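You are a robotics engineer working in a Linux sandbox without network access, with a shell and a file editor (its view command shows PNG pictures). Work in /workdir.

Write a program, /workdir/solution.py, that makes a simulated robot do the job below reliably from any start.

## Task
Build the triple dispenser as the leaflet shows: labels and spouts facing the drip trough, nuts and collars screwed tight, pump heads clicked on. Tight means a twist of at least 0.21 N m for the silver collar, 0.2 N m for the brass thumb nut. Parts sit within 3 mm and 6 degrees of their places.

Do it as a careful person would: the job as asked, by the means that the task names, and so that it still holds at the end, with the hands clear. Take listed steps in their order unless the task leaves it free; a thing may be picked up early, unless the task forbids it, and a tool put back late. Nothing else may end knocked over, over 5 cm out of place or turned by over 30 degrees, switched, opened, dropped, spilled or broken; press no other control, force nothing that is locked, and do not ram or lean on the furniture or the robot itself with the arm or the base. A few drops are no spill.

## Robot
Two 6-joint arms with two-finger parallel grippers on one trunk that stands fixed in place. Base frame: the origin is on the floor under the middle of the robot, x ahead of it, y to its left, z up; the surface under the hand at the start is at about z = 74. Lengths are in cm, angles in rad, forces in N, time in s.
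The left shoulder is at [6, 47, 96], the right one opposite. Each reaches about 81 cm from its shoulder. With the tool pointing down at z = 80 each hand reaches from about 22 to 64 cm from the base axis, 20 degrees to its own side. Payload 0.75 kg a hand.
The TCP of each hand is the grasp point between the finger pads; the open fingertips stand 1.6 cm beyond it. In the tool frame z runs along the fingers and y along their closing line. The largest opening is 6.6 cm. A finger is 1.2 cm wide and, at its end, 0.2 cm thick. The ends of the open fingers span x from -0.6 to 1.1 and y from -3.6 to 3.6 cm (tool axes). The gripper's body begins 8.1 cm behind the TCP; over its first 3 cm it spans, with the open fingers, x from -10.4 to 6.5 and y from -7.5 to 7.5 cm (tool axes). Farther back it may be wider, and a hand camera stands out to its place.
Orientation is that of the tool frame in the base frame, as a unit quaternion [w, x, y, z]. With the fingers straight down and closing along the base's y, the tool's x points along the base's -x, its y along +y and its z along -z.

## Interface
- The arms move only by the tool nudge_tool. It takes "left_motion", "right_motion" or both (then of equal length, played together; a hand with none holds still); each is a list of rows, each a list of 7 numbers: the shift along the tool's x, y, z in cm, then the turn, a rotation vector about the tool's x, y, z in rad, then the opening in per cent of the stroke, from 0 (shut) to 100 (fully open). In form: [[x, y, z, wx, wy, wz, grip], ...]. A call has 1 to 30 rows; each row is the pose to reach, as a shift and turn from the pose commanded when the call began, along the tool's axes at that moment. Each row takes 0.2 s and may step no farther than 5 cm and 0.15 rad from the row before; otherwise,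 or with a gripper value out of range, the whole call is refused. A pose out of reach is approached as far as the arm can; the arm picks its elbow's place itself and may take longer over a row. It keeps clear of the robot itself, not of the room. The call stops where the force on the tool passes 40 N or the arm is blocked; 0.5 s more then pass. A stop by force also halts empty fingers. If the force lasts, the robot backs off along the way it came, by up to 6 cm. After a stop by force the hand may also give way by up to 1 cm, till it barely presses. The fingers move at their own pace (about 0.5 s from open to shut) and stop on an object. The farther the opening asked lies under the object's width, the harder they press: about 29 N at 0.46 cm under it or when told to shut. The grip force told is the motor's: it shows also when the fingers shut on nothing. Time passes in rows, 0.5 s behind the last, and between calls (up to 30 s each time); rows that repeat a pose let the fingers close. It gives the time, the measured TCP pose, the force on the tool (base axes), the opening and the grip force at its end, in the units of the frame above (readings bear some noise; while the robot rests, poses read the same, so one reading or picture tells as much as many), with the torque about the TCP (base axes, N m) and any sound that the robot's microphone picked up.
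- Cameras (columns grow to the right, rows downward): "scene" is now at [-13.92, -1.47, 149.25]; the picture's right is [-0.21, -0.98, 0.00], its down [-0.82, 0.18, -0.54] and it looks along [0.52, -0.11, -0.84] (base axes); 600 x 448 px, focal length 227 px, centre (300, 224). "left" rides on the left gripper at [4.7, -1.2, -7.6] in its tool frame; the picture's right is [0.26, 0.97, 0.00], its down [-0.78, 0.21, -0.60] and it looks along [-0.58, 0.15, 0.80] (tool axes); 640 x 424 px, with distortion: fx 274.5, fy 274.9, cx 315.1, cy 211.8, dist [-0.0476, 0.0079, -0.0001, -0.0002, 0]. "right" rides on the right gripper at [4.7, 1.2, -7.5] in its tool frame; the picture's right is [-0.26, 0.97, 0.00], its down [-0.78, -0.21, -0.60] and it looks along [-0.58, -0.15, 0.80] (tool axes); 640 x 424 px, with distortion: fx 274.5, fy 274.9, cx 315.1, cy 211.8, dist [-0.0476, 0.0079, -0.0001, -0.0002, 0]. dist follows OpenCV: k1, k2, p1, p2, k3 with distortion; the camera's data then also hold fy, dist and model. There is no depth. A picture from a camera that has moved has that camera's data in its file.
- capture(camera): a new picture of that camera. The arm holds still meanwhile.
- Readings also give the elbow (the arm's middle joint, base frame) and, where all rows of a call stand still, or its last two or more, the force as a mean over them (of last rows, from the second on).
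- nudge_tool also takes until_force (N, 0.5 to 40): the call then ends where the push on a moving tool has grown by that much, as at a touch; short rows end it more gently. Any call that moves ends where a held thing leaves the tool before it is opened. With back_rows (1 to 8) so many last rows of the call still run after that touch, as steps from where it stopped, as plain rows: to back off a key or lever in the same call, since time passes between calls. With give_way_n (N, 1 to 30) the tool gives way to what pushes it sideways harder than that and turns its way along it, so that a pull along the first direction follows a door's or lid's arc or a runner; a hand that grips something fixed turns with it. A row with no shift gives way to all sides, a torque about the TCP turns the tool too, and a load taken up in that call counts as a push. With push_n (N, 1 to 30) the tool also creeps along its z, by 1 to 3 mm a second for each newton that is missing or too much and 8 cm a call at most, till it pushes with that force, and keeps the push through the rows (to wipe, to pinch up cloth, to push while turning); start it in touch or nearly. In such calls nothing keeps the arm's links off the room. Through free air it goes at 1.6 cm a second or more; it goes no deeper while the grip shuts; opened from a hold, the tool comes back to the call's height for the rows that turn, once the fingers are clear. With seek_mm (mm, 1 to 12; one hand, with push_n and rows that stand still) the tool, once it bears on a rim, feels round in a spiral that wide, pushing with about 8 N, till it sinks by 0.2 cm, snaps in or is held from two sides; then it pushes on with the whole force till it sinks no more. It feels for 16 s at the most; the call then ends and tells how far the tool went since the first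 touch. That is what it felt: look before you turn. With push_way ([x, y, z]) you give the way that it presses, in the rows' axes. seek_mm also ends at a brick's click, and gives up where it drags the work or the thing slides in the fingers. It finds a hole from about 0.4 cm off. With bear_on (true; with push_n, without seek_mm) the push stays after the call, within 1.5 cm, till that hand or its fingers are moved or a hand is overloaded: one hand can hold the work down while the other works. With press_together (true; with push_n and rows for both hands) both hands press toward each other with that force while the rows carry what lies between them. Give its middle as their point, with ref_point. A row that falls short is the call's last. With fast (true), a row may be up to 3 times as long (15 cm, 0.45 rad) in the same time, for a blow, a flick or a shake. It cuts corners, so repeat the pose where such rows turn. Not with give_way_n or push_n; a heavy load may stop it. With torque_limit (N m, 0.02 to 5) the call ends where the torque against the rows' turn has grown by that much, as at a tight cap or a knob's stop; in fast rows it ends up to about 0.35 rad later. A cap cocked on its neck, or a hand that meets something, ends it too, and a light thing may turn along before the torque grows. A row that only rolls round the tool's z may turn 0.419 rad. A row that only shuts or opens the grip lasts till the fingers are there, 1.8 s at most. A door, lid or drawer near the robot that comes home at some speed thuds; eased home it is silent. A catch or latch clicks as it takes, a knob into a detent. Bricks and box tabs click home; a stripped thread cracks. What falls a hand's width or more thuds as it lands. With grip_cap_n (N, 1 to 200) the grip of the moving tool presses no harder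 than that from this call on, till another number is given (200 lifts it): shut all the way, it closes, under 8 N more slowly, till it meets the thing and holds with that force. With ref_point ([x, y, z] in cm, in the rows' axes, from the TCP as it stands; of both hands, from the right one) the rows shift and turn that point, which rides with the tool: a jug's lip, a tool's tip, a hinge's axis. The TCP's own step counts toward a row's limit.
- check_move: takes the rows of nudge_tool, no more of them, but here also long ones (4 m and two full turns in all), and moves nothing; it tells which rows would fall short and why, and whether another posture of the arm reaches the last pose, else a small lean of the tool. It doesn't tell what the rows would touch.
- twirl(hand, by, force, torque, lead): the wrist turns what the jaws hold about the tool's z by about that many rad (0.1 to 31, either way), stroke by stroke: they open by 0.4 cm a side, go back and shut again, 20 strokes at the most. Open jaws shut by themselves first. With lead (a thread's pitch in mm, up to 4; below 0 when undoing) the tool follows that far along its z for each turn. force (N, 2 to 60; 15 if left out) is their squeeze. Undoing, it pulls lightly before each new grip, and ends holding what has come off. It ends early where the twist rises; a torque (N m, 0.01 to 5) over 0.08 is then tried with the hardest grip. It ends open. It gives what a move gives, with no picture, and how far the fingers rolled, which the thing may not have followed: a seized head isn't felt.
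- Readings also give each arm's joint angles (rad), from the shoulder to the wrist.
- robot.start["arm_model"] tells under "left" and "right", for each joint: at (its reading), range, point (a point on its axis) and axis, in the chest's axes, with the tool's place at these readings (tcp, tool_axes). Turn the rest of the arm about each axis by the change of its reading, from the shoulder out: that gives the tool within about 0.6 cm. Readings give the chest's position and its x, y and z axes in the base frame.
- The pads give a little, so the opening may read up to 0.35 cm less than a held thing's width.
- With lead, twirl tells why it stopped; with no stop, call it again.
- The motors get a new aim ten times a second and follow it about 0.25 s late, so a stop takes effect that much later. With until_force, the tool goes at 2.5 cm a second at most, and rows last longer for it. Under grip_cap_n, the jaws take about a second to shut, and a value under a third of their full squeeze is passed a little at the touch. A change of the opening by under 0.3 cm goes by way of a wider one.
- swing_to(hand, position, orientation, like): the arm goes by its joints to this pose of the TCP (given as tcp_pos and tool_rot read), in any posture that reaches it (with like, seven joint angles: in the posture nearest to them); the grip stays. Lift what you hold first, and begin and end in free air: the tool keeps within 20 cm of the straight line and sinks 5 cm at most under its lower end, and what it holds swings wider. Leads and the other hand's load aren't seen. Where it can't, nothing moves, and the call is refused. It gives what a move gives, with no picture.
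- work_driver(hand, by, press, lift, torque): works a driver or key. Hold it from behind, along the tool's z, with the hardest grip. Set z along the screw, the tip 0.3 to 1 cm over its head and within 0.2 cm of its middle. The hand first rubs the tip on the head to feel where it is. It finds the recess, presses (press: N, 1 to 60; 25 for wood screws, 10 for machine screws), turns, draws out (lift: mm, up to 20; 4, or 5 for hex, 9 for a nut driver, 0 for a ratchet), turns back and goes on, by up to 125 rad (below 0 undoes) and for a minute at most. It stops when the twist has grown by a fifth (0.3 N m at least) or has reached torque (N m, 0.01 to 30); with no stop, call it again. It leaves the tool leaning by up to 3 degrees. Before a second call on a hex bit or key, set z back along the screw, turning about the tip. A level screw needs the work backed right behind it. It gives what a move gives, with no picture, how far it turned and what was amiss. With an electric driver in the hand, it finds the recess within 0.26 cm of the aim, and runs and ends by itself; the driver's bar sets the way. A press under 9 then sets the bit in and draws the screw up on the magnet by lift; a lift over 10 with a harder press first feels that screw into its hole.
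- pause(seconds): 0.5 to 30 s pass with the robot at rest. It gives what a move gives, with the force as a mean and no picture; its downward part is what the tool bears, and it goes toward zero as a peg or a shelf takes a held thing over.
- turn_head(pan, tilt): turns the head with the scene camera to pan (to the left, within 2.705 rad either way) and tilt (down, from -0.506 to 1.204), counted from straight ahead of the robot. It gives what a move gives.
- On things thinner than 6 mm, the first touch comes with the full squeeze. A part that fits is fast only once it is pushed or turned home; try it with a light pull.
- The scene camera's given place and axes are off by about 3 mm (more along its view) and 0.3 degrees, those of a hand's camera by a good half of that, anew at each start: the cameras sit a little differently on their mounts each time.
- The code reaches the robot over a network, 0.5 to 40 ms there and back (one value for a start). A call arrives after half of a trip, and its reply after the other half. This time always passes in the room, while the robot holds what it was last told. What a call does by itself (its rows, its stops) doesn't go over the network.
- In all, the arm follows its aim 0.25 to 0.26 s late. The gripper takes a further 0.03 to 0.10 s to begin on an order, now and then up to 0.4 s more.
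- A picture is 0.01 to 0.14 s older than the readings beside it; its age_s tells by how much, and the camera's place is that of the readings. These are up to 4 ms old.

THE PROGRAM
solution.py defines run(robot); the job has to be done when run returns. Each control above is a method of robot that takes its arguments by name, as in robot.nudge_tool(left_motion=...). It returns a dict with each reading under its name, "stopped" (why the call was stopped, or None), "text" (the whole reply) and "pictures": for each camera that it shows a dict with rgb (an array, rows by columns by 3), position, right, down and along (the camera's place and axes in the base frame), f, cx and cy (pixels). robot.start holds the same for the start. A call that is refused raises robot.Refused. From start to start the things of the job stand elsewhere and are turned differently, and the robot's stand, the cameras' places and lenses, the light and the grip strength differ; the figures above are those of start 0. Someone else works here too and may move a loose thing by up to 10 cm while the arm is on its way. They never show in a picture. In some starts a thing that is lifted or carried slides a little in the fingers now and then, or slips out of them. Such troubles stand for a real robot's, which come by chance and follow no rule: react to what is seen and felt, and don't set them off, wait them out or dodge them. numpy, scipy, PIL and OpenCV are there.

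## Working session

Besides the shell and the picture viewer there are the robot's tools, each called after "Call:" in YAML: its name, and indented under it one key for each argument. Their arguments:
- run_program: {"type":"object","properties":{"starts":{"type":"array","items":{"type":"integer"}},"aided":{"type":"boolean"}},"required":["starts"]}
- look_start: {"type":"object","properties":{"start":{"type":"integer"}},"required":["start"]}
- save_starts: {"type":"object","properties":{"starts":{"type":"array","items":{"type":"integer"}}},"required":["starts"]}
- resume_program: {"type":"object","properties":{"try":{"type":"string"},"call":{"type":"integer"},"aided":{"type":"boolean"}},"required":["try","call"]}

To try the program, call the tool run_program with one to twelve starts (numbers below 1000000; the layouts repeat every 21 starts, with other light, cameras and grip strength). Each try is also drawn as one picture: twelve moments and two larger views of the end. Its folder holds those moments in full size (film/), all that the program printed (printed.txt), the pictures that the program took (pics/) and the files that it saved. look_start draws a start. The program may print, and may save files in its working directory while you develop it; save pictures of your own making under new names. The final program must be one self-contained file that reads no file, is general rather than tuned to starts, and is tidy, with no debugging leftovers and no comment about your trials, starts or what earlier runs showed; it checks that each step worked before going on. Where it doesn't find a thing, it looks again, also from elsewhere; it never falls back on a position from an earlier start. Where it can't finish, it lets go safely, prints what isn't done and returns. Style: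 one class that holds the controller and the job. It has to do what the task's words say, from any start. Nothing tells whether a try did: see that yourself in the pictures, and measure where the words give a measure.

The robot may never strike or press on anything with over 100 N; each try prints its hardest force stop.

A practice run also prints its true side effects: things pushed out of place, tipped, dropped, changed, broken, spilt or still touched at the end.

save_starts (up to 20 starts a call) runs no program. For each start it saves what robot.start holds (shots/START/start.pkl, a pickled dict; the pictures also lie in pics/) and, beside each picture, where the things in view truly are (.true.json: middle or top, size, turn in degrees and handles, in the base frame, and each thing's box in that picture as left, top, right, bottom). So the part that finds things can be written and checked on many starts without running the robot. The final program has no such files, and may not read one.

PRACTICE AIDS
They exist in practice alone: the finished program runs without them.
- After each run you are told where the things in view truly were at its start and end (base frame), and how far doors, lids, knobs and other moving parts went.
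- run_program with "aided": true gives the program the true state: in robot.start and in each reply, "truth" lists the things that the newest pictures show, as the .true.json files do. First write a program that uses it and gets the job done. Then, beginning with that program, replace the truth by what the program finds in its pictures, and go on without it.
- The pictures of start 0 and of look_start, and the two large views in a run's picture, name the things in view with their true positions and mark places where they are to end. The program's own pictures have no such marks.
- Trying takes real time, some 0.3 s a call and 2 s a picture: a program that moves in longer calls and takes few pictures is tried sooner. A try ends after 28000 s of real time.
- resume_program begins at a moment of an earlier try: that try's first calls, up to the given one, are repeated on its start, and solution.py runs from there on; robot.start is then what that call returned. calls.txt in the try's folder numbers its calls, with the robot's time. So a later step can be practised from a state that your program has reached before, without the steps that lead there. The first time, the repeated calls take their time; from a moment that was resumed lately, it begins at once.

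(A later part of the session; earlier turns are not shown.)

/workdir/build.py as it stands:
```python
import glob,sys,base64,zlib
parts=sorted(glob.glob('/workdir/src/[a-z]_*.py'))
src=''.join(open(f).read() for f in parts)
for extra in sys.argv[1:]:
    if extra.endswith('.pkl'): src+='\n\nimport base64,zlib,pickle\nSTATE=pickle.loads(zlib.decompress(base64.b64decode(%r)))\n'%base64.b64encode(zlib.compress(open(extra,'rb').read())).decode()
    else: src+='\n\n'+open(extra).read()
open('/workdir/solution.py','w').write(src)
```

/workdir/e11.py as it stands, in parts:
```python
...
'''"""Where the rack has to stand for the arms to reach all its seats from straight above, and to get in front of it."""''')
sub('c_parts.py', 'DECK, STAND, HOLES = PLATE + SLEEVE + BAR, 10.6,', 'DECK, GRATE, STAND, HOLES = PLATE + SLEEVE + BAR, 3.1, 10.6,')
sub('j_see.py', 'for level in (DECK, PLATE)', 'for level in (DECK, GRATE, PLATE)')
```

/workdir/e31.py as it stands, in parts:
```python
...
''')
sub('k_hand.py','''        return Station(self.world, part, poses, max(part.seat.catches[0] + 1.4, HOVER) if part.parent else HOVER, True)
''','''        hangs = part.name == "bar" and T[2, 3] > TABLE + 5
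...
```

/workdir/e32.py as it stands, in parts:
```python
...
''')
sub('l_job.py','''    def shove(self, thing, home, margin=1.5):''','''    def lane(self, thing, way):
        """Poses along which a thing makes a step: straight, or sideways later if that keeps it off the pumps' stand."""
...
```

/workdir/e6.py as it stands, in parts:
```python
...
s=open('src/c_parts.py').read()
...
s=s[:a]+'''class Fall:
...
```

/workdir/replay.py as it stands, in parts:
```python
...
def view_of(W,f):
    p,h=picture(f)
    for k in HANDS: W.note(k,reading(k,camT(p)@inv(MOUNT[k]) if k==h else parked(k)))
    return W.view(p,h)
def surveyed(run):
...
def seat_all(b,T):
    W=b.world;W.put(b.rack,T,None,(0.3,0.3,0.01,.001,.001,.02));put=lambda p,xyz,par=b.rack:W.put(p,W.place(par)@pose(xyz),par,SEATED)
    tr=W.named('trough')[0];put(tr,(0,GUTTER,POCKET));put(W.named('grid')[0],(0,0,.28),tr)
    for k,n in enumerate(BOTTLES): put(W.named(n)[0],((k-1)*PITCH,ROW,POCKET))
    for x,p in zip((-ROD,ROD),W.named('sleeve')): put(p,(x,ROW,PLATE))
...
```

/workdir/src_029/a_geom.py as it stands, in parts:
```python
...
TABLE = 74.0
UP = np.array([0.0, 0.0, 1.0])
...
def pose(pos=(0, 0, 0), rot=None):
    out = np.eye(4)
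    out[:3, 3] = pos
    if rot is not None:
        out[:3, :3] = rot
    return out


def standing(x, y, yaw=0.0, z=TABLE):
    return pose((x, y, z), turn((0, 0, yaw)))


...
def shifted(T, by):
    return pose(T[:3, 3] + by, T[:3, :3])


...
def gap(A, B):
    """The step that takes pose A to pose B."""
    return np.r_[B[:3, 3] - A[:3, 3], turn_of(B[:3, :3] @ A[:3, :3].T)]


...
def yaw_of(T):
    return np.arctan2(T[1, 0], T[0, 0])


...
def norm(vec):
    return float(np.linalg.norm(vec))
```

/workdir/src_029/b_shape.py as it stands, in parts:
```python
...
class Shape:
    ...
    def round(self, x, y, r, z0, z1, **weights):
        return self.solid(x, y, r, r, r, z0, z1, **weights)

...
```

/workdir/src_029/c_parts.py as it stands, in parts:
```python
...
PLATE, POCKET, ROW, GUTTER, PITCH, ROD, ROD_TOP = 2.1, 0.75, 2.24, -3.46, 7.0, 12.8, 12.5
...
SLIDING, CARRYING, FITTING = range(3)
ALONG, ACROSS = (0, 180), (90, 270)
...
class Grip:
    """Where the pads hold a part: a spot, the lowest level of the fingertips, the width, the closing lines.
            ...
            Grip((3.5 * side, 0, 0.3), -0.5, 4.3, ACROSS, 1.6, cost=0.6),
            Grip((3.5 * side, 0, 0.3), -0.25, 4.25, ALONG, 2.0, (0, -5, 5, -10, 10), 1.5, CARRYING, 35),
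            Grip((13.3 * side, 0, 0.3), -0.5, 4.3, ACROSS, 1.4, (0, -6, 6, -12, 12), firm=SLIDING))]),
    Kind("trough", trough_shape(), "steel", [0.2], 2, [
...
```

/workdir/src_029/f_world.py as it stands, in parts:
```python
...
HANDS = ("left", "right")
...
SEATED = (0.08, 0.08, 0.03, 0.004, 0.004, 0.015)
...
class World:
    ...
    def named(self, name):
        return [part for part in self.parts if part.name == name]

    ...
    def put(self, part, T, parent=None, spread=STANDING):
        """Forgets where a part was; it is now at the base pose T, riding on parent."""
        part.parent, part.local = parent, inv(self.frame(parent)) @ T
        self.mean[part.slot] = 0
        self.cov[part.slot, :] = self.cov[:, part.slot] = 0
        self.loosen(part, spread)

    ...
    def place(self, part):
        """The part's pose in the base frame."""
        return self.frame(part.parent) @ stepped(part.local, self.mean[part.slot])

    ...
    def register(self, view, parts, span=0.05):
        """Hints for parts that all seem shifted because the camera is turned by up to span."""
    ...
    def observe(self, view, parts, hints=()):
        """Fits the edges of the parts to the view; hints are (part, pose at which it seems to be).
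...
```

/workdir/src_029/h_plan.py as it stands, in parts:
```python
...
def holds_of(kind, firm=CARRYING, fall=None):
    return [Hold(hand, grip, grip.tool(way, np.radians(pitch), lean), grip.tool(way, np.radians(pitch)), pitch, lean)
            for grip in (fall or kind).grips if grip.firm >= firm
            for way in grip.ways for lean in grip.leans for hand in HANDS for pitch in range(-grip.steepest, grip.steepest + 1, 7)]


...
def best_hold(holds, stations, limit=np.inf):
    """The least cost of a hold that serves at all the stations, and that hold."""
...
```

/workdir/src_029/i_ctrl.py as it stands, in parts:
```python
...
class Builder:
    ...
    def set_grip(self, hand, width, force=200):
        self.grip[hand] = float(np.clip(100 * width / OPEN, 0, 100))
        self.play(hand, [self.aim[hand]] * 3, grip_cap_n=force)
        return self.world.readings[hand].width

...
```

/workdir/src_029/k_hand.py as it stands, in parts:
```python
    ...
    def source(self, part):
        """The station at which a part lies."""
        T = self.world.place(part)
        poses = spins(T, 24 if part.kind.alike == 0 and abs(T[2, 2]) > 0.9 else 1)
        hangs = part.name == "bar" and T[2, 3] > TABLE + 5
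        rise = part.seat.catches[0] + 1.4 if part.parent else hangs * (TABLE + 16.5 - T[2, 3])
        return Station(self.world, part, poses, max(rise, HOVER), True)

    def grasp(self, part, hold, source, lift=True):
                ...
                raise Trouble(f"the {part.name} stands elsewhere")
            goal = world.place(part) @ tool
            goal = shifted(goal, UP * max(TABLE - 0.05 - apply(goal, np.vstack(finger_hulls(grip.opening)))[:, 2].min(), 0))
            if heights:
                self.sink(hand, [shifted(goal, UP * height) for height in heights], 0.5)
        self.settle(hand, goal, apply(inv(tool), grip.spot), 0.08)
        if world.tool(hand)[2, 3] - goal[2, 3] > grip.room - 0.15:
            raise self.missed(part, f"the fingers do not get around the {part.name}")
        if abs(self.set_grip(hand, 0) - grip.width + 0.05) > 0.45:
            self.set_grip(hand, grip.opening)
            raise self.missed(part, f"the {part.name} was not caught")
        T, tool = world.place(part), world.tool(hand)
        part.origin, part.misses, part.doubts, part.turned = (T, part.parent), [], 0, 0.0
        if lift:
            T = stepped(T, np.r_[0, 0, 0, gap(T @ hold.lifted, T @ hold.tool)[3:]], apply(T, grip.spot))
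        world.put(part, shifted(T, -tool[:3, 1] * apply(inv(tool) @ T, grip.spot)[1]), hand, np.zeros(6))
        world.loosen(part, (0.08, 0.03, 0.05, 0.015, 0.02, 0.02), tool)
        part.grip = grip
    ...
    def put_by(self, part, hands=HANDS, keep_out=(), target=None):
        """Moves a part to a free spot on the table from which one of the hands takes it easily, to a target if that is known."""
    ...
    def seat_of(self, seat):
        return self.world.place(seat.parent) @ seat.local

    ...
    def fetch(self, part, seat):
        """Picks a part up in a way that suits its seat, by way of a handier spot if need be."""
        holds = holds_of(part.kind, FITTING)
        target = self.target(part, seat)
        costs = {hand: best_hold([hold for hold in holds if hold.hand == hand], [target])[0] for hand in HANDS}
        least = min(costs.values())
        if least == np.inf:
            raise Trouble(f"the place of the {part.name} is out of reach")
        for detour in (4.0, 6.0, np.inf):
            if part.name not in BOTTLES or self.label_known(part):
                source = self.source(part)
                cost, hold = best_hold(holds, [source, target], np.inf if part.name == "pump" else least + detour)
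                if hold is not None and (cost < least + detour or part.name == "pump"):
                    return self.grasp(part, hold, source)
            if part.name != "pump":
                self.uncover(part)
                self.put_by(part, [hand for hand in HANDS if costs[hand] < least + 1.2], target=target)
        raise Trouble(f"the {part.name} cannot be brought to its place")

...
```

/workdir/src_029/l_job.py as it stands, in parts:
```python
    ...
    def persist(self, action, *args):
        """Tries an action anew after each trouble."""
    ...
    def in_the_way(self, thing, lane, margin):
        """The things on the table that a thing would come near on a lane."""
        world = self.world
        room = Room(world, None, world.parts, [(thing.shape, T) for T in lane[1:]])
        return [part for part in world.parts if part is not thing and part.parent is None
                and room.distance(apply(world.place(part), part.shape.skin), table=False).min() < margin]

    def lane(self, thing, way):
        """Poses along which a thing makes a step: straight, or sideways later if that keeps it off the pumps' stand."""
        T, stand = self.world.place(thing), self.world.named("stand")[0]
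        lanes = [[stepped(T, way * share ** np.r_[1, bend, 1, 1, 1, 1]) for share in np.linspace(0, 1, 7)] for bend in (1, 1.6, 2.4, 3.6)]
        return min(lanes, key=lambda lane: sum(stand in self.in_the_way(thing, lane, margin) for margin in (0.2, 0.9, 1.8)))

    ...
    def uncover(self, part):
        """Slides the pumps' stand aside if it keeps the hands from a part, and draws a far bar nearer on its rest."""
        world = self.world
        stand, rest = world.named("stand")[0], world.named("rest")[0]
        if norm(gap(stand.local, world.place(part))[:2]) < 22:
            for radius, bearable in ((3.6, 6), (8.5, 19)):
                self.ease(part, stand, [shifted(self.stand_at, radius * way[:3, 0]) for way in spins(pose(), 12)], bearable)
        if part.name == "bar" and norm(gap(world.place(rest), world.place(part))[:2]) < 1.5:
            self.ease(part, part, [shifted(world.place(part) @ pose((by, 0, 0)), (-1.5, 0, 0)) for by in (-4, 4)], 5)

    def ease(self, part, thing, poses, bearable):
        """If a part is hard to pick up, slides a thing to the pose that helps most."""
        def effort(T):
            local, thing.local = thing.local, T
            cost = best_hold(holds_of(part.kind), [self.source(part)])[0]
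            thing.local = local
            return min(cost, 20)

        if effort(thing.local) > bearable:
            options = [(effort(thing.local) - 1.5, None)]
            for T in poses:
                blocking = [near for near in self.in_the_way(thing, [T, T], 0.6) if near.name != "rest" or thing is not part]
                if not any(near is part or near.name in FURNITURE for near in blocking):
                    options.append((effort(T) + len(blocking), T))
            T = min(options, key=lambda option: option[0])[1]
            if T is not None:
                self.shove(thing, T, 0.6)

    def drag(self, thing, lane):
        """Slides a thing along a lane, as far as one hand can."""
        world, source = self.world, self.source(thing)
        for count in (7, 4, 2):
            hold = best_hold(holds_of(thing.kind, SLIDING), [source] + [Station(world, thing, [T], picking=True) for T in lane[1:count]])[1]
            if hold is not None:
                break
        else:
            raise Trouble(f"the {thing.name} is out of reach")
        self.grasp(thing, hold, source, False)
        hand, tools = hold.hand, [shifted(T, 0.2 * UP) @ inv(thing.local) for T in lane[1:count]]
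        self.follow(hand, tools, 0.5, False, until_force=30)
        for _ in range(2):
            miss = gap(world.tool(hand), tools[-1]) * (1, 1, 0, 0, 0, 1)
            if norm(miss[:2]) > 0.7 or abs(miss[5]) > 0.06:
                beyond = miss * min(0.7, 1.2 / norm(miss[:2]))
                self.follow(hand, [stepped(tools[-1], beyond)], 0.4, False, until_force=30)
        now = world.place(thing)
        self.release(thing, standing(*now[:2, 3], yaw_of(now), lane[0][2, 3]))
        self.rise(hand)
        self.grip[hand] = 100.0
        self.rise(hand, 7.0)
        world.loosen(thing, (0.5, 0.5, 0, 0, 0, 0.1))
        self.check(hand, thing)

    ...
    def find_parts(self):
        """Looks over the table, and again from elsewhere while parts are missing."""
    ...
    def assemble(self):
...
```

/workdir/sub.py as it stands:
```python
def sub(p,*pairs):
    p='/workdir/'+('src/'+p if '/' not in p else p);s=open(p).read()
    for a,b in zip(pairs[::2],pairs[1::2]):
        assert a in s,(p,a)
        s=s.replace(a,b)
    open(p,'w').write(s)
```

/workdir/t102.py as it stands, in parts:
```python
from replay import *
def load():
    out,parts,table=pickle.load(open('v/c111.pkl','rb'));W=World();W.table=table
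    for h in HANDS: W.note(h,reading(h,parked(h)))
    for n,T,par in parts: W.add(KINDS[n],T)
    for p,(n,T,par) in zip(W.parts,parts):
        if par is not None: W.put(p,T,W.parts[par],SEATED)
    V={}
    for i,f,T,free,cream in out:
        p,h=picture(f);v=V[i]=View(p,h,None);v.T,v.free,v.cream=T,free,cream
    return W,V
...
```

View /workdir/v/b.png

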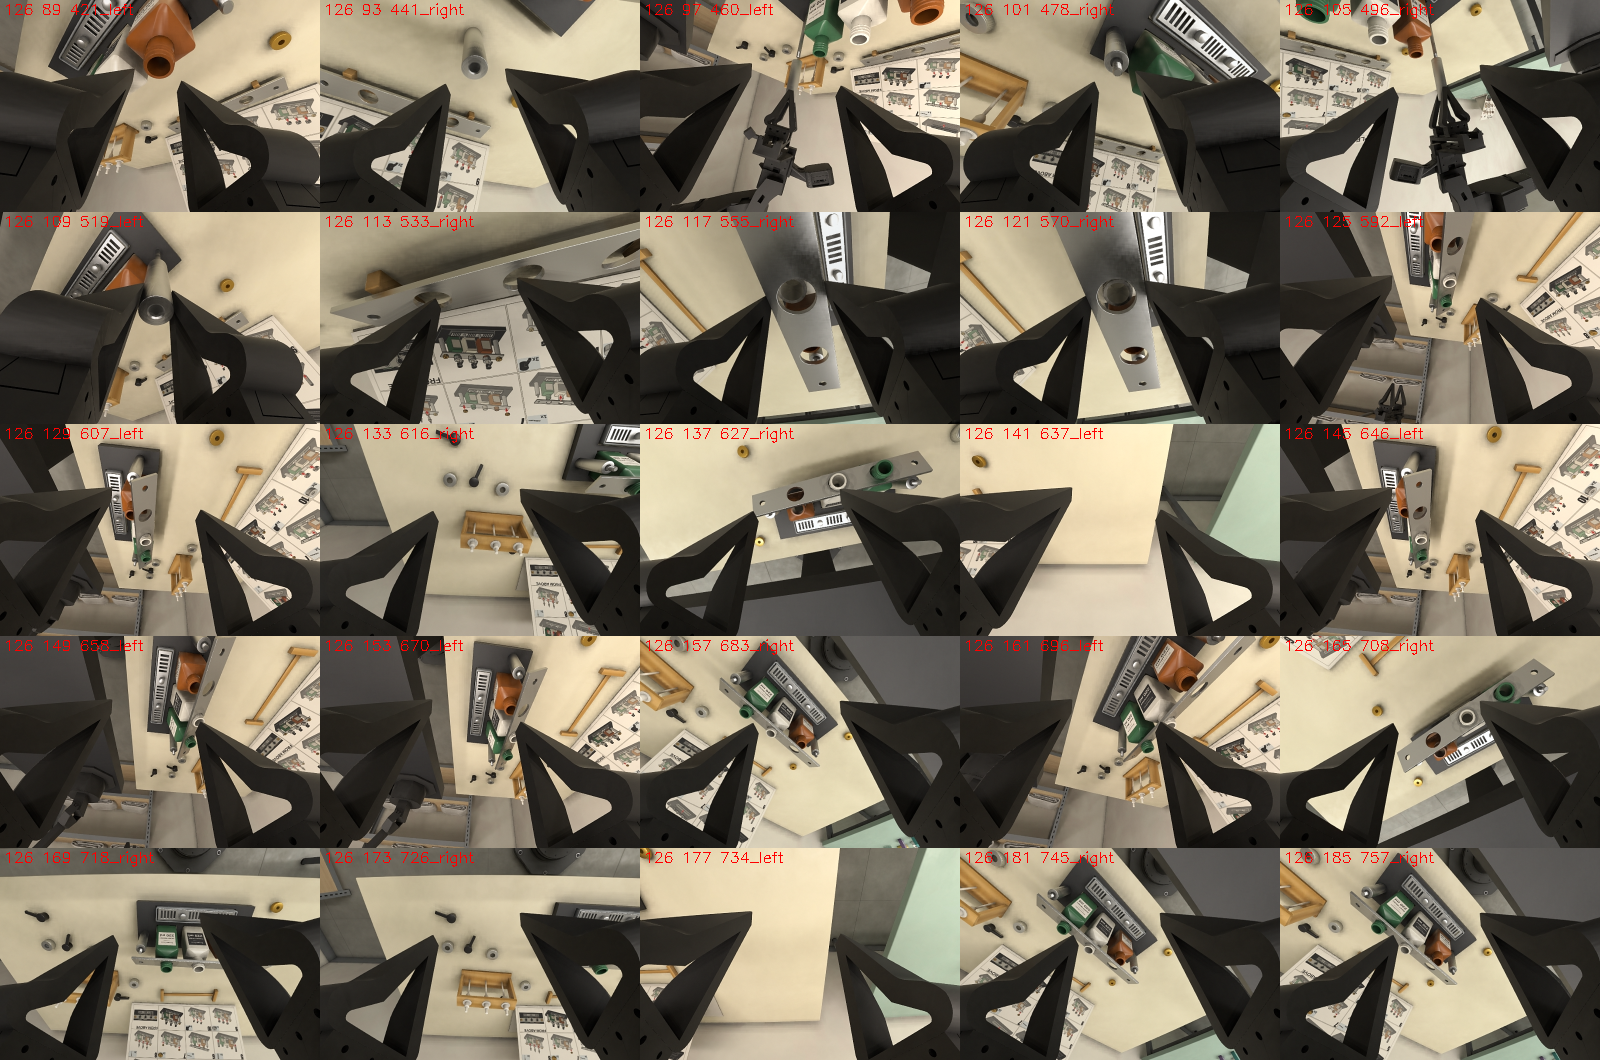

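View /workdir/v/a.png

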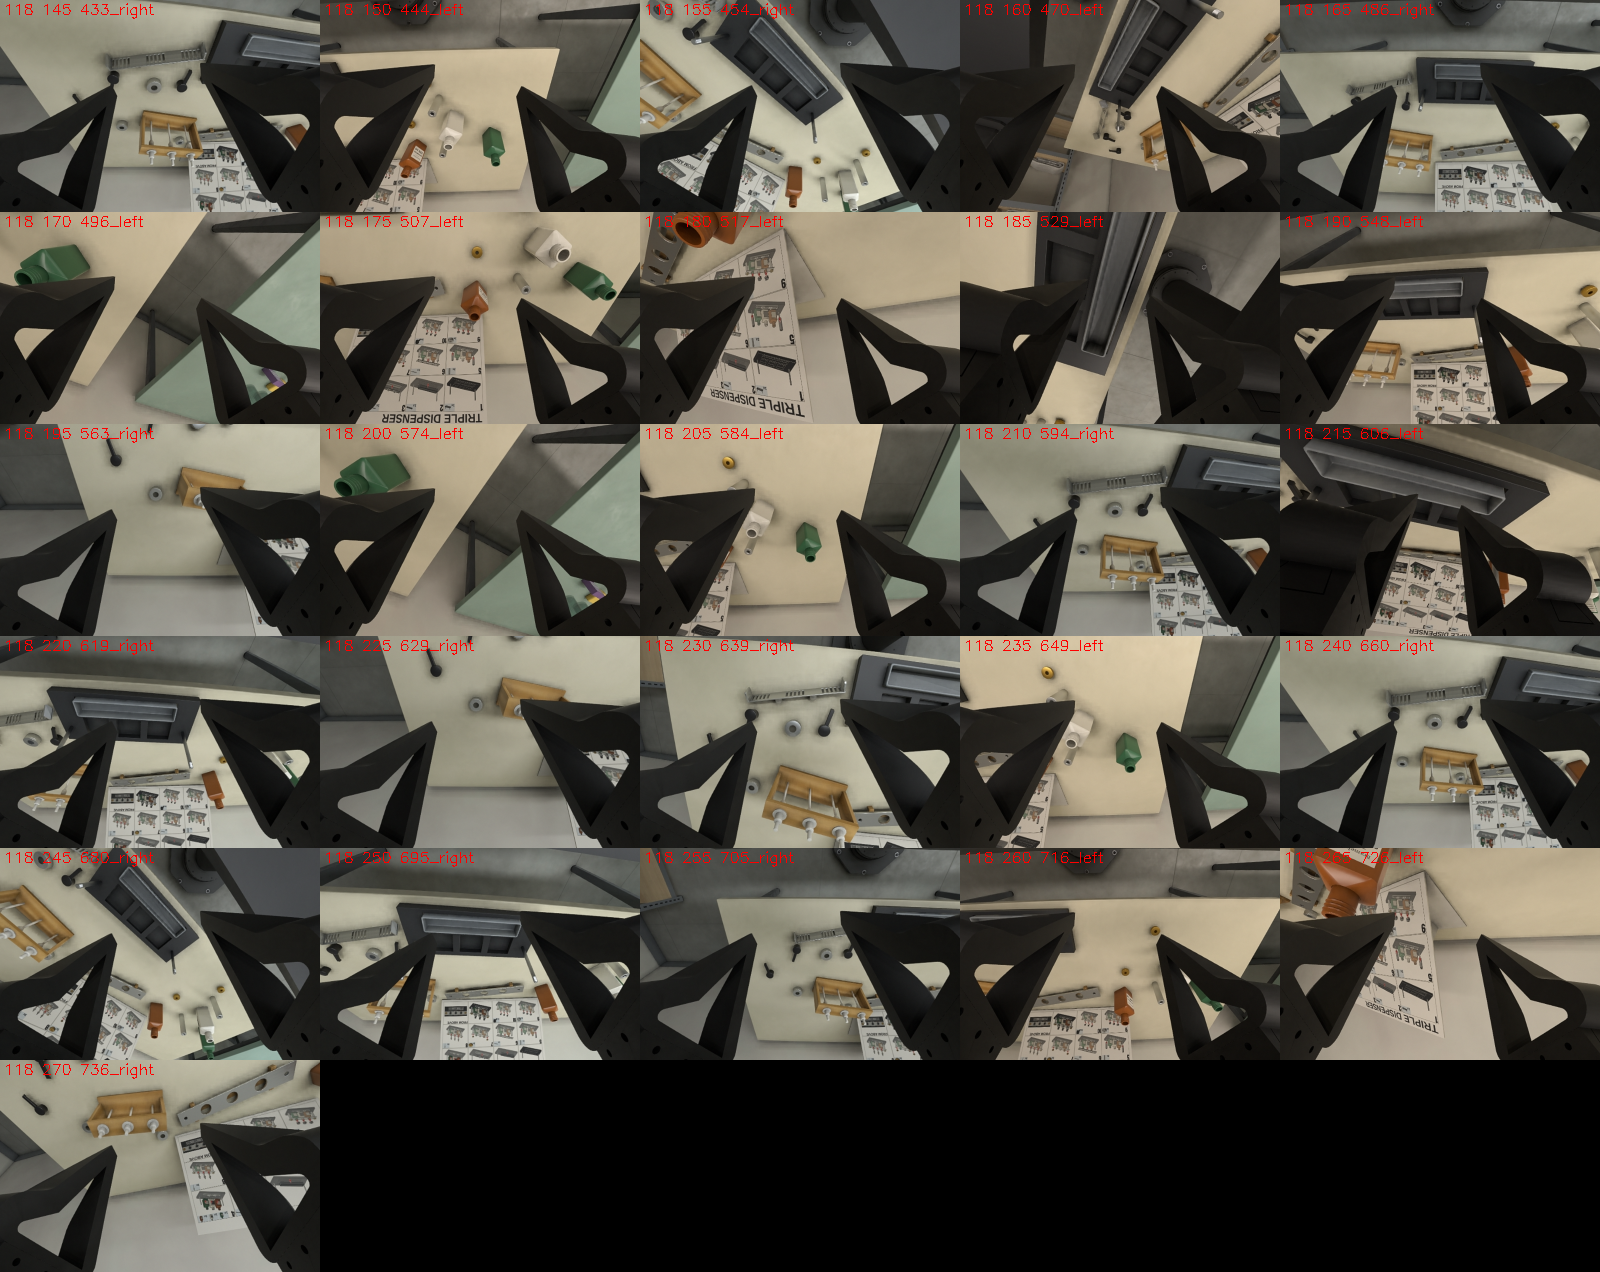

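```bash
cd /workdir; cat > e33.py <<'E'
from sub import sub
sub('c_parts.py','''(0, -5, 5, -10, 10), 1.5, CARRYING, 35),
            Grip((13.3 * side, 0, 0.3), -0.5, 4.3, ACROSS, 1.4, (0, -6, 6, -12, 12), firm=SLIDING))]),''','''(0, -5, 5, -10, 10), 6.0, CARRYING, 49),
            *(Grip((x * side, 0, 0.3), -0.5, 4.3, ACROSS, 1.4, (0, -6, 6, -12, 12), firm=SLIDING) for x in (7, 13.3)))]),''')
sub('k_hand.py','''        if abs(self.set_grip(hand, 0) - grip.width + 0.05) > 0.45:
''','''        if not -0.5 < self.set_grip(hand, 0) - grip.width < (1.0 if part.name == "bar" else 0.4):
''','''                self.uncover(part)
                self.put_by(part, [hand for hand in HANDS if costs[hand] < least + 1.2], target=target)
''','''                before = self.world.place(part)
                self.uncover(part)
                if norm(gap(before, self.world.place(part))[:2]) < 3:
                    self.put_by(part, [hand for hand in HANDS if costs[hand] < least + 1.2], target=target)
''')
sub('l_job.py','''straight, or sideways later if that keeps it off the pumps' stand."""''','''down at the very end, and sideways late if that keeps it off the pumps' stand."""''',
'np.r_[1, bend, 1, 1, 1, 1]','np.r_[1, bend, 14, 1, 1, 1]','''and draws a far bar nearer on its rest."""
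        world = self.world
        stand, rest = world.named("stand")[0], world.named("rest")[0]
        if norm(gap(stand.local, world.place(part))[:2]) < 22:
''','''and draws a far bar off its rest toward the robot."""
        stand, T = self.world.named("stand")[0], self.world.place(part)
        if part.name == "bar" and T[2, 3] < TABLE + 1.8:
            self.ease(part, part, [standing(T[0, 3] - 7, T[1, 3] + aside, yaw_of(T)) for aside in (0, -2, 2)], 4)
        if norm(gap(stand.local, T)[:2]) < 22:
''','''        if part.name == "bar" and norm(gap(world.place(rest), world.place(part))[:2]) < 1.5:
            self.ease(part, part, [shifted(world.place(part) @ pose((by, 0, 0)), (-1.5, 0, 0)) for by in (-4, 4)], 5)
''','','''[near for near in self.in_the_way(thing, [T, T], 0.6) if near.name != "rest" or thing is not part]''','self.in_the_way(thing, [T, T], 0.6)',
'lane[0][2, 3]))','lane[count - 1][2, 3]))')
E
PYTHONPATH=. python3 e33.py; cat > t105.py <<'E'
from dry import *
class D(Dry):
    def fill(s,name,seats):
        W=s.world
        if name=='bar': s.out=[f1(W.place(W.named('bar')[0])[:2,3])];s.fetch(W.named('bar')[0],seats[0]);raise StopIteration
        for p,seat in zip(W.named(name),seats): W.put(p,s.seat_of(seat),seat.parent)
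    def shove(s,thing,home,*a):
        if thing is s.rack:
            W=s.world;W.parts=[p for p in W.parts if p.name not in('nut','collar','head') or p not in s.in_the_way(thing,s.lane(thing,gap(W.place(thing),home)),1.5)];W.put(thing,home)
        else: super().shove(thing,home,*a);s.out.append('->'+f1(s.world.place(thing)[:3,3]))
    def grasp(s,part,hold,*a): super().grasp(part,hold,*a);s.out[-1]+=f'@{hold.grip.spot[0]}'+'H'*(hold.grip.firm==CARRYING)
def f1(v): return str(np.round(v,1))
for n in map(int,sys.argv[1:]):
    b=D(n)
    try: b.assemble()
    except StopIteration: pass
    except Trouble as e: b.out.append('!!! '+str(e))
    print(n,*b.out,flush=True)
E
cat > t106.py <<'E'
from replay import *
def dump(W,out,n): pickle.dump((out,[(p.name,W.place(p),None if p.parent is None else W.parts.index(p.parent)) for p in W.parts],W.table),open(f'v/c{n}.pkl','wb'))
n=sys.argv[1];b,W,P=surveyed('029_start'+n);out=[]
if n=='118':
    W.put(b.rack,standing(35.9,-9.2,np.radians(-91)));W.put(W.named('trough')[0],W.place(b.rack)@pose((0,GUTTER,POCKET)),b.rack,SEATED)
    W.put(min(W.named('head'),key=lambda p:W.place(p)[0,3]),standing(51.9,-52.8,np.radians(-75)));p=W.named('grid')[0];R=range(219,233)
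else: seat_all(b,standing(35.6,-9.3,np.radians(-91)));p=W.named('bar')[0];R=[*range(124,138),*range(164,174),*range(179,189)]
others=[q for q in W.parts if q is not p]
for i in R: v=view_of(W,P[i]);W.observe(v,others,W.register(v,others,0.07));out.append((i,P[i],v.T,v.free,v.cream))
dump(W,out,n)
E
sed -i "s/def load():/def load(n=111):/; s/open('v\/c111.pkl','rb')/open(f'v\/c{n}.pkl','rb')/" t102.py
(python3 t106.py 118; python3 t106.py 126) & python3 t105.py $(seq 0 19); wait
```

```text
0 [63. -7.] bar:r14^@13.3 ->[56. -9. 74.] bar:r7@3.5
1 [66.3  6.6] bar:l21^@-13.3 ->[59.3  8.6 74. ] bar:l28@-3.5
2 [58.4  7.3] bar:l21@-3.5
3 [ 61.2 -12.8] bar:r28@3.5
4 [59.2  9.2] bar:l14@-13.3 ->[52.2 11.2 74. ] bar:l14@-3.5
5 [ 68.3 -15.4] coll:r0@0.0>[52,-20] bar:r35@3.5H ->[ 61.3 -17.4  74. ] bar:r14@3.5
6 [61.1 -4.6] bar:r14^@7.0 ->[54.1 -6.6 74. ] bar:r7@3.5
7 [60.8  9. ] bar:l28@-3.5
8 [60.  -3.1] bar:l21@-13.3 ->[53.  -5.1 74. ] bar:r14 P@3.5
[]
9 [64.4  7. ] bar:l21^@-13.3 ->[57.4  9.  74. ] bar:l21@-3.5
10 [63.7 -2.3] bar:l35^@-13.3 ->[56.7 -0.3 74. ] bar:l35@-3.5
11 [60.7  8.4] bar:l7^@-13.3 ->[53.7 10.4 74. ] bar:l14@-3.5
12 [58.6  4.5] bar:l28@-3.5
13 [62.5 -3. ] bar:l28@-13.3 ->[55.5 -1.  74. ] bar:l28@-3.5
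14 [59.4 -2.2] bar:l28@-13.3 ->[52.4 -4.2 74. ] bar:r7@3.5
15 [61.8  3.5] bar:l21^@-13.3 ->[54.8  5.5 74. ] bar:l21@-3.5
16 [59.5 -8. ] bar:r28@3.5
17 [59.7 -6.8] bar:r35@3.5>[50,-8] bar:r0@0.0
18 [64.6  3.9] bar:l14^@-13.3 ->[57.6  5.9 74. ] bar:l28@-3.5
19 [55.4 -8.9] bar:r7@3.5
[]
```

```bash
cd /workdir; cat > x_bar.py <<'E'
class Test(Builder):
    def set_grip(s,h,w,force=200):
        r=super().set_grip(h,w,force)
        if w==0: print(f'w{r:.2f}',end=' ')
        return r
    def grasp(s,part,hold,*a):
        print(f'{part.name}:{hold.hand[0]}{hold.pitch}@{hold.grip.spot[0]}f{hold.grip.firm}'+'^'*(not np.allclose(hold.tool,hold.lifted)),end=' ');super().grasp(part,hold,*a)
    def drag(s,t,lane):
        print('to',np.round(lane[-1][:3,3],1),end=' ');super().drag(t,lane);T=s.world.place(t);print('at',np.round(T[:3,3],1),round(np.degrees(gap(lane[-1],T)[5])))
    def assemble(s):
        W=s.world;bar=W.named('bar')[0];s.stand_at=W.place(W.named('stand')[0]);T=W.place(s.rack)
        need=19.0-(W.place(bar)[0,3]-T[0,3])
        if need>1.3: s.persist(s.shove,s.rack,shifted(T,(-need,0,0)),0.3)
        def step():
            if s.tries>3: return
            s.tries+=1;s.uncover(bar);src=s.source(bar);c,h=best_hold(holds_of(bar.kind),[src])
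            if h is None: return print('NOHOLD')
            s.grasp(bar,h,src);print('LIFTED')
        s.tries=0;s.persist(step)
    def work(s):
        try: s.find_parts();s.assemble()
        except Trouble as t: print('GAVE UP',t)
def run(robot): Test(robot).work()
E
python3 build.py x_bar.py
```

```text
(no output)
```

Call:
run_program:
  starts: [125,126,122,110,118,115,123]
  aided: true

```text
start 125: the program ran to its end; ended at 167 s after 106 calls; force stops 0; side effects: rack bar is still touched; picture: runs/030_start125/film.png
truly, at the start (base frame, cm): dispenser rack middle [46.5, -13.8, 80.2], turned -91.0 degrees; shampoo bottle middle [31.8, -13.8, 80.3], turned -11.0 degrees; white pump middle [53.2, -36.4, 81.5], turned 85.0 degrees; conditioner bottle middle [47.1, 24.6, 80.3], turned -55.0 degrees; white pump middle [52.7, -41.9, 81.5], turned 85.0 degrees; body wash bottle middle [61.1, 23.4, 80.3], turned -45.0 degrees; white pump middle [52.3, -47.4, 81.5], turned 85.0 degrees; spacer sleeve middle [45.7, 11.8, 78.3], turned 110.0 degrees; spacer sleeve middle [35.0, 27.9, 78.3], turned 54.0 degrees; lock bar middle [62.1, -6.2, 75.6], turned -96.0 degrees; drip trough middle [35.9, -29.8, 75.3], turned -86.0 degrees; drip grid middle [28.4, -44.5, 75.7], turned -83.0 degrees; silver collar middle [63.5, -43.6, 74.9], turned -134.0 degrees; black pump head middle [57.9, -28.9, 75.0], turned 85.0 degrees; silver collar middle [47.1, -63.1, 74.9], turned 129.0 degrees; black pump head middle [64.1, -51.5, 75.0], turned -86.0 degrees
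truly, at the end (base frame, cm): dispenser rack middle [43.6, -14.5, 80.2], turned -92.0 degrees; shampoo bottle middle [31.8, -13.8, 80.3], turned -11.0 degrees; conditioner bottle middle [47.1, 24.6, 80.3], turned -55.0 degrees; body wash bottle middle [61.1, 23.4, 80.3], turned -45.0 degrees; spacer sleeve middle [45.7, 11.8, 78.3], turned 110.0 degrees; spacer sleeve middle [35.0, 27.9, 78.3], turned 54.0 degrees; lock bar middle [55.1, -8.2, 77.8], turned -97.0 degrees; drip trough middle [32.6, -33.3, 75.3], turned 113.0 degrees; drip grid middle [28.4, -44.5, 75.7], turned -83.0 degrees; black pump head middle [57.9, -28.9, 75.0], turned 85.0 degrees; black pump head middle [43.9, -47.1, 75.0], turned 145.0 degrees; brass thumb nut middle [62.6, 16.5, 74.7], turned 114.0 degrees; brass thumb nut middle [47.0, 32.0, 74.7], turned -173.0 degrees; bar rest middle [61.8, -6.3, 74.7], turned -96.0 degrees; leaflet middle [81.5, -16.3, 87.3], turned -91.0 degrees; pump stand middle [52.7, -41.9, 79.4], turned -95.0 degrees
trough:r0@0.0f2 w3.49 to [ 42.9 -13.5  74. ] rack:r0@0.0f2 w1.07 at [ 43.5 -14.3  74. ] -1
to [55. -8. 74.] bar:r35@-3.5f1 w4.02 at [55.  -8.1 74. ] 0
bar:r14@0.0f2 w0.00 Trouble: the bar was not caught.
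bar:r14@0.0f2 w4.30 LIFTED

start 126: the program ran to its end; ended at 119 s after 72 calls; force stops 0; side effects: rack bar is still touched; picture: runs/030_start126/film.png
truly, at the start (base frame, cm): dispenser rack middle [43.5, -12.2, 80.2], turned -90.0 degrees; shampoo bottle middle [41.1, 8.0, 80.3], turned -99.0 degrees; white pump middle [55.4, -35.7, 81.5], turned 86.0 degrees; conditioner bottle middle [67.8, 19.1, 80.3], turned -175.0 degrees; white pump middle [55.0, -41.2, 81.5], turned 86.0 degrees; body wash bottle middle [43.3, 37.8, 80.3], turned -125.0 degrees; white pump middle [54.5, -46.6, 81.5], turned 86.0 degrees; spacer sleeve middle [34.4, 33.1, 78.3], turned 102.0 degrees; spacer sleeve middle [47.5, 24.7, 78.3], turned 85.0 degrees; lock bar middle [63.0, -7.0, 75.6], turned -89.0 degrees; drip trough middle [30.8, -12.3, 75.3], turned -87.0 degrees; drip grid middle [31.3, -33.9, 75.7], turned -106.0 degrees; silver collar middle [57.1, -27.0, 74.9], turned -100.0 degrees; black pump head middle [64.5, -32.5, 75.0], turned 179.0 degrees; silver collar middle [42.0, -52.9, 74.9], turned -157.0 degrees; black pump head middle [32.5, -52.5, 75.0], turned -21.0 degrees
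truly, at the end (base frame, cm): dispenser rack middle [43.5, -12.2, 80.2], turned -90.0 degrees; shampoo bottle middle [41.1, 8.0, 80.3], turned -99.0 degrees; white pump middle [55.4, -35.7, 81.5], turned 86.0 degrees; conditioner bottle middle [67.8, 19.1, 80.3], turned -175.0 degrees; white pump middle [55.0, -41.2, 81.5], turned 86.0 degrees; body wash bottle middle [43.3, 37.8, 80.3], turned -125.0 degrees; spacer sleeve middle [34.4, 33.1, 78.3], turned 102.0 degrees; spacer sleeve middle [47.5, 24.7, 78.3], turned 85.0 degrees; lock bar middle [53.1, -9.1, 77.6], turned -89.0 degrees; drip trough middle [30.8, -12.3, 75.3], turned -87.0 degrees; drip grid middle [31.3, -33.9, 75.7], turned -106.0 degrees; silver collar middle [57.1, -27.0, 74.9], turned -100.0 degrees; black pump head middle [64.5, -32.5, 75.0], turned 179.0 degrees; silver collar middle [42.0, -52.9, 74.9], turned -157.0 degrees; black pump head middle [32.5, -52.5, 75.0], turned -21.0 degrees; silver collar middle [44.2, -39.4, 74.9], turned 18.0 degrees
to [56.1 -8.9 74. ] bar:r14@-13.3f0^ w4.38 at [56.3 -9.  74. ] 0
bar:r14@-3.5f2 Trouble: the bar is not where it should be.
bar:r0@-3.5f1 w4.01 LIFTED

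start 122: the program ran to its end; ended at 97 s after 66 calls; force stops 0; side effects: rack bar is still touched; picture: runs/030_start122/film.png
truly, at the start (base frame, cm): dispenser rack middle [44.1, -9.0, 80.2], turned -97.0 degrees; shampoo bottle middle [41.3, 18.7, 80.3], turned 160.0 degrees; white pump middle [58.0, -28.8, 81.5], turned 87.0 degrees; conditioner bottle middle [30.4, 11.7, 80.3], turned -152.0 degrees; white pump middle [57.7, -34.3, 81.5], turned 87.0 degrees; body wash bottle middle [61.1, 15.1, 80.3], turned 103.0 degrees; white pump middle [57.4, -39.8, 81.5], turned 87.0 degrees; spacer sleeve middle [40.6, 37.9, 78.3], turned 102.0 degrees; spacer sleeve middle [44.3, 30.0, 78.3], turned 101.0 degrees; lock bar middle [59.7, -6.8, 75.6], turned -92.0 degrees; drip trough middle [30.6, -4.5, 75.3], turned -90.0 degrees; drip grid middle [35.0, -37.4, 75.7], turned 22.0 degrees; silver collar middle [31.0, -19.2, 74.9], turned -78.0 degrees; black pump head middle [41.0, -51.5, 75.0], turned -52.0 degrees; silver collar middle [49.4, -30.6, 74.9], turned 42.0 degrees; black pump head middle [50.9, -41.0, 75.0], turned -178.0 degrees
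truly, at the end (base frame, cm): dispenser rack middle [40.9, -9.5, 80.2], turned -98.0 degrees; shampoo bottle middle [41.3, 18.7, 80.3], turned 160.0 degrees; conditioner bottle middle [30.4, 11.7, 80.3], turned -152.0 degrees; body wash bottle middle [61.1, 15.1, 80.3], turned 103.0 degrees; spacer sleeve middle [40.6, 37.9, 78.3], turned 102.0 degrees; spacer sleeve middle [44.3, 30.0, 78.3], turned 101.0 degrees; lock bar middle [52.9, -8.9, 77.6], turned -93.0 degrees; drip trough middle [30.6, -4.5, 75.3], turned -90.0 degrees; drip grid middle [35.0, -37.4, 75.7], turned 22.0 degrees; silver collar middle [31.0, -19.2, 74.9], turned -78.0 degrees; black pump head middle [41.0, -51.5, 75.0], turned -52.0 degrees; silver collar middle [49.4, -30.6, 74.9], turned 42.0 degrees; black pump head middle [50.9, -41.0, 75.0], turned -178.0 degrees; brass thumb nut middle [28.8, 22.8, 74.7], turned 82.0 degrees; brass thumb nut middle [33.6, 20.2, 74.7], turned -174.0 degrees; bar rest middle [59.6, -6.9, 74.7], turned -92.0 degrees
to [41.1 -8.7 74. ] rack:r0@0.0f2 w1.08 at [41.3 -9.2 74. ] -1
to [53.1 -8.5 74. ] bar:r14@-7.0f0^ w4.34 at [53.4 -8.6 74. ] 0
bar:r14@0.0f2 w4.35 LIFTED

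start 110: the program ran to its end; ended at 192 s after 127 calls; force stops 0; side effects: rack bar is still touched; picture: runs/030_start110/film.png
truly, at the start (base frame, cm): dispenser rack middle [53.2, -0.7, 80.2], turned -93.0 degrees; shampoo bottle middle [33.3, 5.9, 80.3], turned 103.0 degrees; white pump middle [60.5, -39.8, 81.5], turned 61.0 degrees; conditioner bottle middle [36.9, 37.0, 80.3], turned 132.0 degrees; white pump middle [57.8, -44.6, 81.5], turned 61.0 degrees; body wash bottle middle [66.7, 23.2, 80.3], turned 107.0 degrees; white pump middle [55.2, -49.4, 81.5], turned 61.0 degrees; spacer sleeve middle [39.4, 17.0, 78.3], turned 83.0 degrees; spacer sleeve middle [46.7, 27.8, 78.3], turned 74.0 degrees; lock bar middle [68.3, -15.4, 75.6], turned -91.0 degrees; drip trough middle [39.0, -10.2, 75.3], turned 70.0 degrees; drip grid middle [32.4, -48.1, 75.7], turned 77.0 degrees; silver collar middle [43.7, -40.9, 74.9], turned 80.0 degrees; black pump head middle [39.1, -25.6, 75.0], turned -155.0 degrees; silver collar middle [56.8, -25.3, 74.9], turned -42.0 degrees; black pump head middle [32.1, -33.7, 75.0], turned 24.0 degrees
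truly, at the end (base frame, cm): dispenser rack middle [50.1, -1.8, 80.2], turned -94.0 degrees; shampoo bottle middle [33.3, 5.9, 80.3], turned 103.0 degrees; white pump middle [60.5, -39.8, 81.5], turned 61.0 degrees; conditioner bottle middle [36.9, 37.0, 80.3], turned 132.0 degrees; white pump middle [57.8, -44.6, 81.5], turned 61.0 degrees; body wash bottle middle [66.7, 23.2, 80.3], turned 107.0 degrees; spacer sleeve middle [39.4, 17.0, 78.3], turned 83.0 degrees; spacer sleeve middle [46.7, 27.8, 78.3], turned 74.0 degrees; lock bar middle [61.4, -17.3, 77.8], turned -90.0 degrees; drip trough middle [34.5, -10.2, 75.3], turned 67.0 degrees; drip grid middle [32.4, -48.1, 75.7], turned 77.0 degrees; silver collar middle [43.7, -40.9, 74.9], turned 80.0 degrees; black pump head middle [39.1, -25.6, 75.0], turned -155.0 degrees; silver collar middle [45.1, -50.1, 74.9], turned -103.0 degrees; black pump head middle [32.1, -33.7, 75.0], turned 24.0 degrees; silver collar middle [50.5, -19.9, 74.9], turned 118.0 degrees
trough:r0@0.0f2 w3.49 to [49.7 -0.9 74. ] rack:r28@0.0f2 w1.05 at [51.  -2.1 74. ] -1
to [49.7 -0.9 74. ] rack:r21@0.0f2 w1.06 at [50.6 -1.9 74. ] -1
collar:r0@0.0f2 w3.25 to [ 61.7 -17.5  74. ] bar:r35@-3.5f1 w4.02 at [ 61.9 -17.6  74. ] 1
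bar:r21@-3.5f2 w4.33 LIFTED

start 118: the program ran to its end; ended at 107 s after 68 calls; force stops 0; side effects: rack bar is still touched; picture: runs/030_start118/film.png
truly, at the start (base frame, cm): dispenser rack middle [48.0, 0.2, 80.2], turned -96.0 degrees; shampoo bottle middle [61.8, 20.2, 80.3], turned -145.0 degrees; white pump middle [59.4, -23.7, 81.5], turned 80.0 degrees; conditioner bottle middle [49.2, 35.4, 80.3], turned 57.0 degrees; white pump middle [58.5, -29.2, 81.5], turned 80.0 degrees; body wash bottle middle [56.8, 48.1, 80.3], turned 58.0 degrees; white pump middle [57.5, -34.6, 81.5], turned 80.0 degrees; spacer sleeve middle [41.6, 31.7, 78.3], turned 126.0 degrees; spacer sleeve middle [57.6, 31.9, 78.3], turned 109.0 degrees; lock bar middle [62.5, -3.0, 75.6], turned -78.0 degrees; drip trough middle [36.5, -0.5, 75.3], turned -93.0 degrees; drip grid middle [33.9, -25.6, 75.7], turned -96.0 degrees; silver collar middle [69.1, -23.2, 74.9], turned 11.0 degrees; black pump head middle [30.8, -9.6, 75.0], turned -5.0 degrees; silver collar middle [44.0, -34.6, 74.9], turned -109.0 degrees; black pump head middle [42.9, -44.1, 75.0], turned 76.0 degrees
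truly, at the end (base frame, cm): dispenser rack middle [44.0, -0.6, 80.2], turned -98.0 degrees; shampoo bottle middle [61.8, 20.2, 80.3], turned -145.0 degrees; white pump middle [59.4, -23.7, 81.5], turned 80.0 degrees; conditioner bottle middle [49.2, 35.4, 80.3], turned 57.0 degrees; white pump middle [58.5, -29.2, 81.5], turned 80.0 degrees; body wash bottle middle [56.8, 48.1, 80.3], turned 58.0 degrees; white pump middle [57.5, -34.6, 81.5], turned 80.0 degrees; spacer sleeve middle [41.6, 31.7, 78.3], turned 126.0 degrees; spacer sleeve middle [57.6, 31.9, 78.3], turned 109.0 degrees; lock bar middle [62.5, -3.0, 78.9], turned -79.0 degrees; drip trough middle [32.0, 11.7, 75.3], turned -90.0 degrees; drip grid middle [33.9, -25.6, 75.7], turned -96.0 degrees; silver collar middle [69.1, -23.2, 74.9], turned 11.0 degrees; black pump head middle [30.8, -9.6, 75.0], turned -5.0 degrees; silver collar middle [44.0, -34.6, 74.9], turned -109.0 degrees; black pump head middle [42.9, -44.1, 75.0], turned 76.0 degrees
trough:l0@0.0f2 w3.48 to [44.3  0.2 74. ] rack:r21@0.0f2 w1.08 at [44.9 -0.6 74. ] -2
bar:r42@-3.5f1 w4.03 LIFTED

start 115: the program ran to its end; ended at 151 s after 97 calls; force stops 0; side effects: rack bar is still touched; picture: runs/030_start115/film.png
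truly, at the start (base frame, cm): dispenser rack middle [47.2, -5.2, 80.2], turned 95.0 degrees; shampoo bottle middle [32.3, 8.2, 80.3], turned -169.0 degrees; white pump middle [57.5, -33.6, 81.5], turned 87.0 degrees; conditioner bottle middle [46.9, 38.6, 80.3], turned 30.0 degrees; white pump middle [57.3, -39.1, 81.5], turned 87.0 degrees; body wash bottle middle [51.4, 16.7, 80.3], turned 114.0 degrees; white pump middle [57.0, -44.6, 81.5], turned 87.0 degrees; spacer sleeve middle [46.3, 30.2, 78.3], turned 118.0 degrees; spacer sleeve middle [37.5, 38.3, 78.3], turned 128.0 degrees; lock bar middle [63.7, -2.3, 75.6], turned -85.0 degrees; drip trough middle [32.6, -8.1, 75.3], turned -87.0 degrees; drip grid middle [31.9, -39.8, 75.7], turned 109.0 degrees; silver collar middle [42.5, -31.4, 74.9], turned 172.0 degrees; black pump head middle [72.2, -28.1, 75.0], turned -98.0 degrees; silver collar middle [26.9, -5.4, 74.9], turned 176.0 degrees; black pump head middle [30.2, -24.0, 75.0], turned 137.0 degrees
truly, at the end (base frame, cm): dispenser rack middle [45.4, -6.2, 80.2], turned 94.0 degrees; shampoo bottle middle [32.3, 8.2, 80.3], turned -169.0 degrees; white pump middle [57.5, -33.6, 81.5], turned 87.0 degrees; conditioner bottle middle [46.9, 38.6, 80.3], turned 30.0 degrees; white pump middle [57.3, -39.1, 81.5], turned 87.0 degrees; body wash bottle middle [51.4, 16.7, 80.3], turned 114.0 degrees; white pump middle [57.0, -44.6, 81.5], turned 87.0 degrees; spacer sleeve middle [46.3, 30.2, 78.3], turned 118.0 degrees; spacer sleeve middle [37.5, 38.3, 78.3], turned 128.0 degrees; lock bar middle [58.6, -3.4, 77.3], turned -87.0 degrees; drip trough middle [32.6, -8.1, 75.3], turned -87.0 degrees; drip grid middle [31.9, -39.8, 75.7], turned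 109.0 degrees; silver collar middle [42.5, -31.4, 74.9], turned 172.0 degrees; black pump head middle [72.2, -28.1, 75.0], turned -98.0 degrees; silver collar middle [26.9, -5.4, 74.9], turned 176.0 degrees; black pump head middle [30.2, -24.0, 75.0], turned 137.0 degrees
to [45.4 -5.1 74. ] rack:r7@0.0f2 w1.08 at [46. -6. 74.] -2
to [57.3 -4.2 74. ] bar:r49@-3.5f1^ w4.05 at [60.4 -3.2 75.4] -1
to [57.3 -4.2 74. ] bar:r14@-13.3f0^ w4.26 Trouble: the bar slipped from the fingers.
bar:r28@-3.5f1 w3.99 LIFTED

start 123: the program ran to its end; ended at 212 s after 132 calls; force stops 0; side effects: rack bar is still touched; picture: runs/030_start123/film.png
truly, at the start (base frame, cm): dispenser rack middle [53.1, -0.2, 80.2], turned -89.0 degrees; shampoo bottle middle [36.2, 48.1, 80.3], turned 83.0 degrees; white pump middle [64.7, -25.8, 81.5], turned 86.0 degrees; conditioner bottle middle [56.2, 20.7, 80.3], turned 52.0 degrees; white pump middle [64.3, -31.3, 81.5], turned 86.0 degrees; body wash bottle middle [48.5, 39.3, 80.3], turned 166.0 degrees; white pump middle [63.9, -36.8, 81.5], turned 86.0 degrees; spacer sleeve middle [46.3, 28.2, 78.3], turned 61.0 degrees; spacer sleeve middle [41.6, 39.1, 78.3], turned 113.0 degrees; lock bar middle [64.6, 4.0, 75.6], turned -89.0 degrees; drip trough middle [36.2, 1.8, 75.3], turned 62.0 degrees; drip grid middle [34.5, -29.4, 75.7], turned -99.0 degrees; silver collar middle [55.9, -27.5, 74.9], turned 71.0 degrees; black pump head middle [52.9, -20.6, 75.0], turned 38.0 degrees; silver collar middle [31.9, -12.4, 74.9], turned -9.0 degrees; black pump head middle [49.4, -33.2, 75.0], turned 21.0 degrees
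truly, at the end (base frame, cm): dispenser rack middle [47.0, 1.2, 80.2], turned -86.0 degrees; shampoo bottle middle [36.2, 48.1, 80.3], turned 83.0 degrees; white pump middle [64.7, -25.8, 81.5], turned 86.0 degrees; conditioner bottle middle [59.6, 39.2, 80.3], turned 75.0 degrees; body wash bottle middle [48.5, 39.3, 80.3], turned 166.0 degrees; spacer sleeve middle [46.3, 28.2, 78.3], turned 61.0 degrees; spacer sleeve middle [41.6, 39.1, 78.3], turned 113.0 degrees; lock bar middle [57.8, 6.3, 77.6], turned -89.0 degrees; drip trough middle [32.2, 4.1, 75.3], turned 90.0 degrees; drip grid middle [34.5, -29.4, 75.7], turned -99.0 degrees; silver collar middle [55.9, -27.5, 74.9], turned 71.0 degrees; black pump head middle [52.9, -20.6, 75.0], turned 38.0 degrees; silver collar middle [31.9, -12.4, 74.9], turned -9.0 degrees; black pump head middle [49.4, -33.2, 75.0], turned 21.0 degrees; silver collar middle [46.0, -41.9, 74.9], turned -21.0 degrees; black pump head middle [41.7, -18.4, 75.0], turned -164.0 degrees
trough:l0@0.0f2 w3.50 to [46.2 -0.1 74. ] rack:l35@0.0f2 w1.08 at [47.6  1.2 74. ] 2
to [46.2 -0.1 74. ] rack:l14@0.0f2 w1.11 at [47.5  1.3 74. ] 2
conditioner:l7@0.0f2 w2.43 to [58.1  6.  74. ] bar:l21@13.3f0^ w4.34 at [58.7  5.8 74. ] 0
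bar:l35@3.5f2 Trouble: the bar is not where it should be.
bar:l28@3.5f2 w4.30 LIFTED
```

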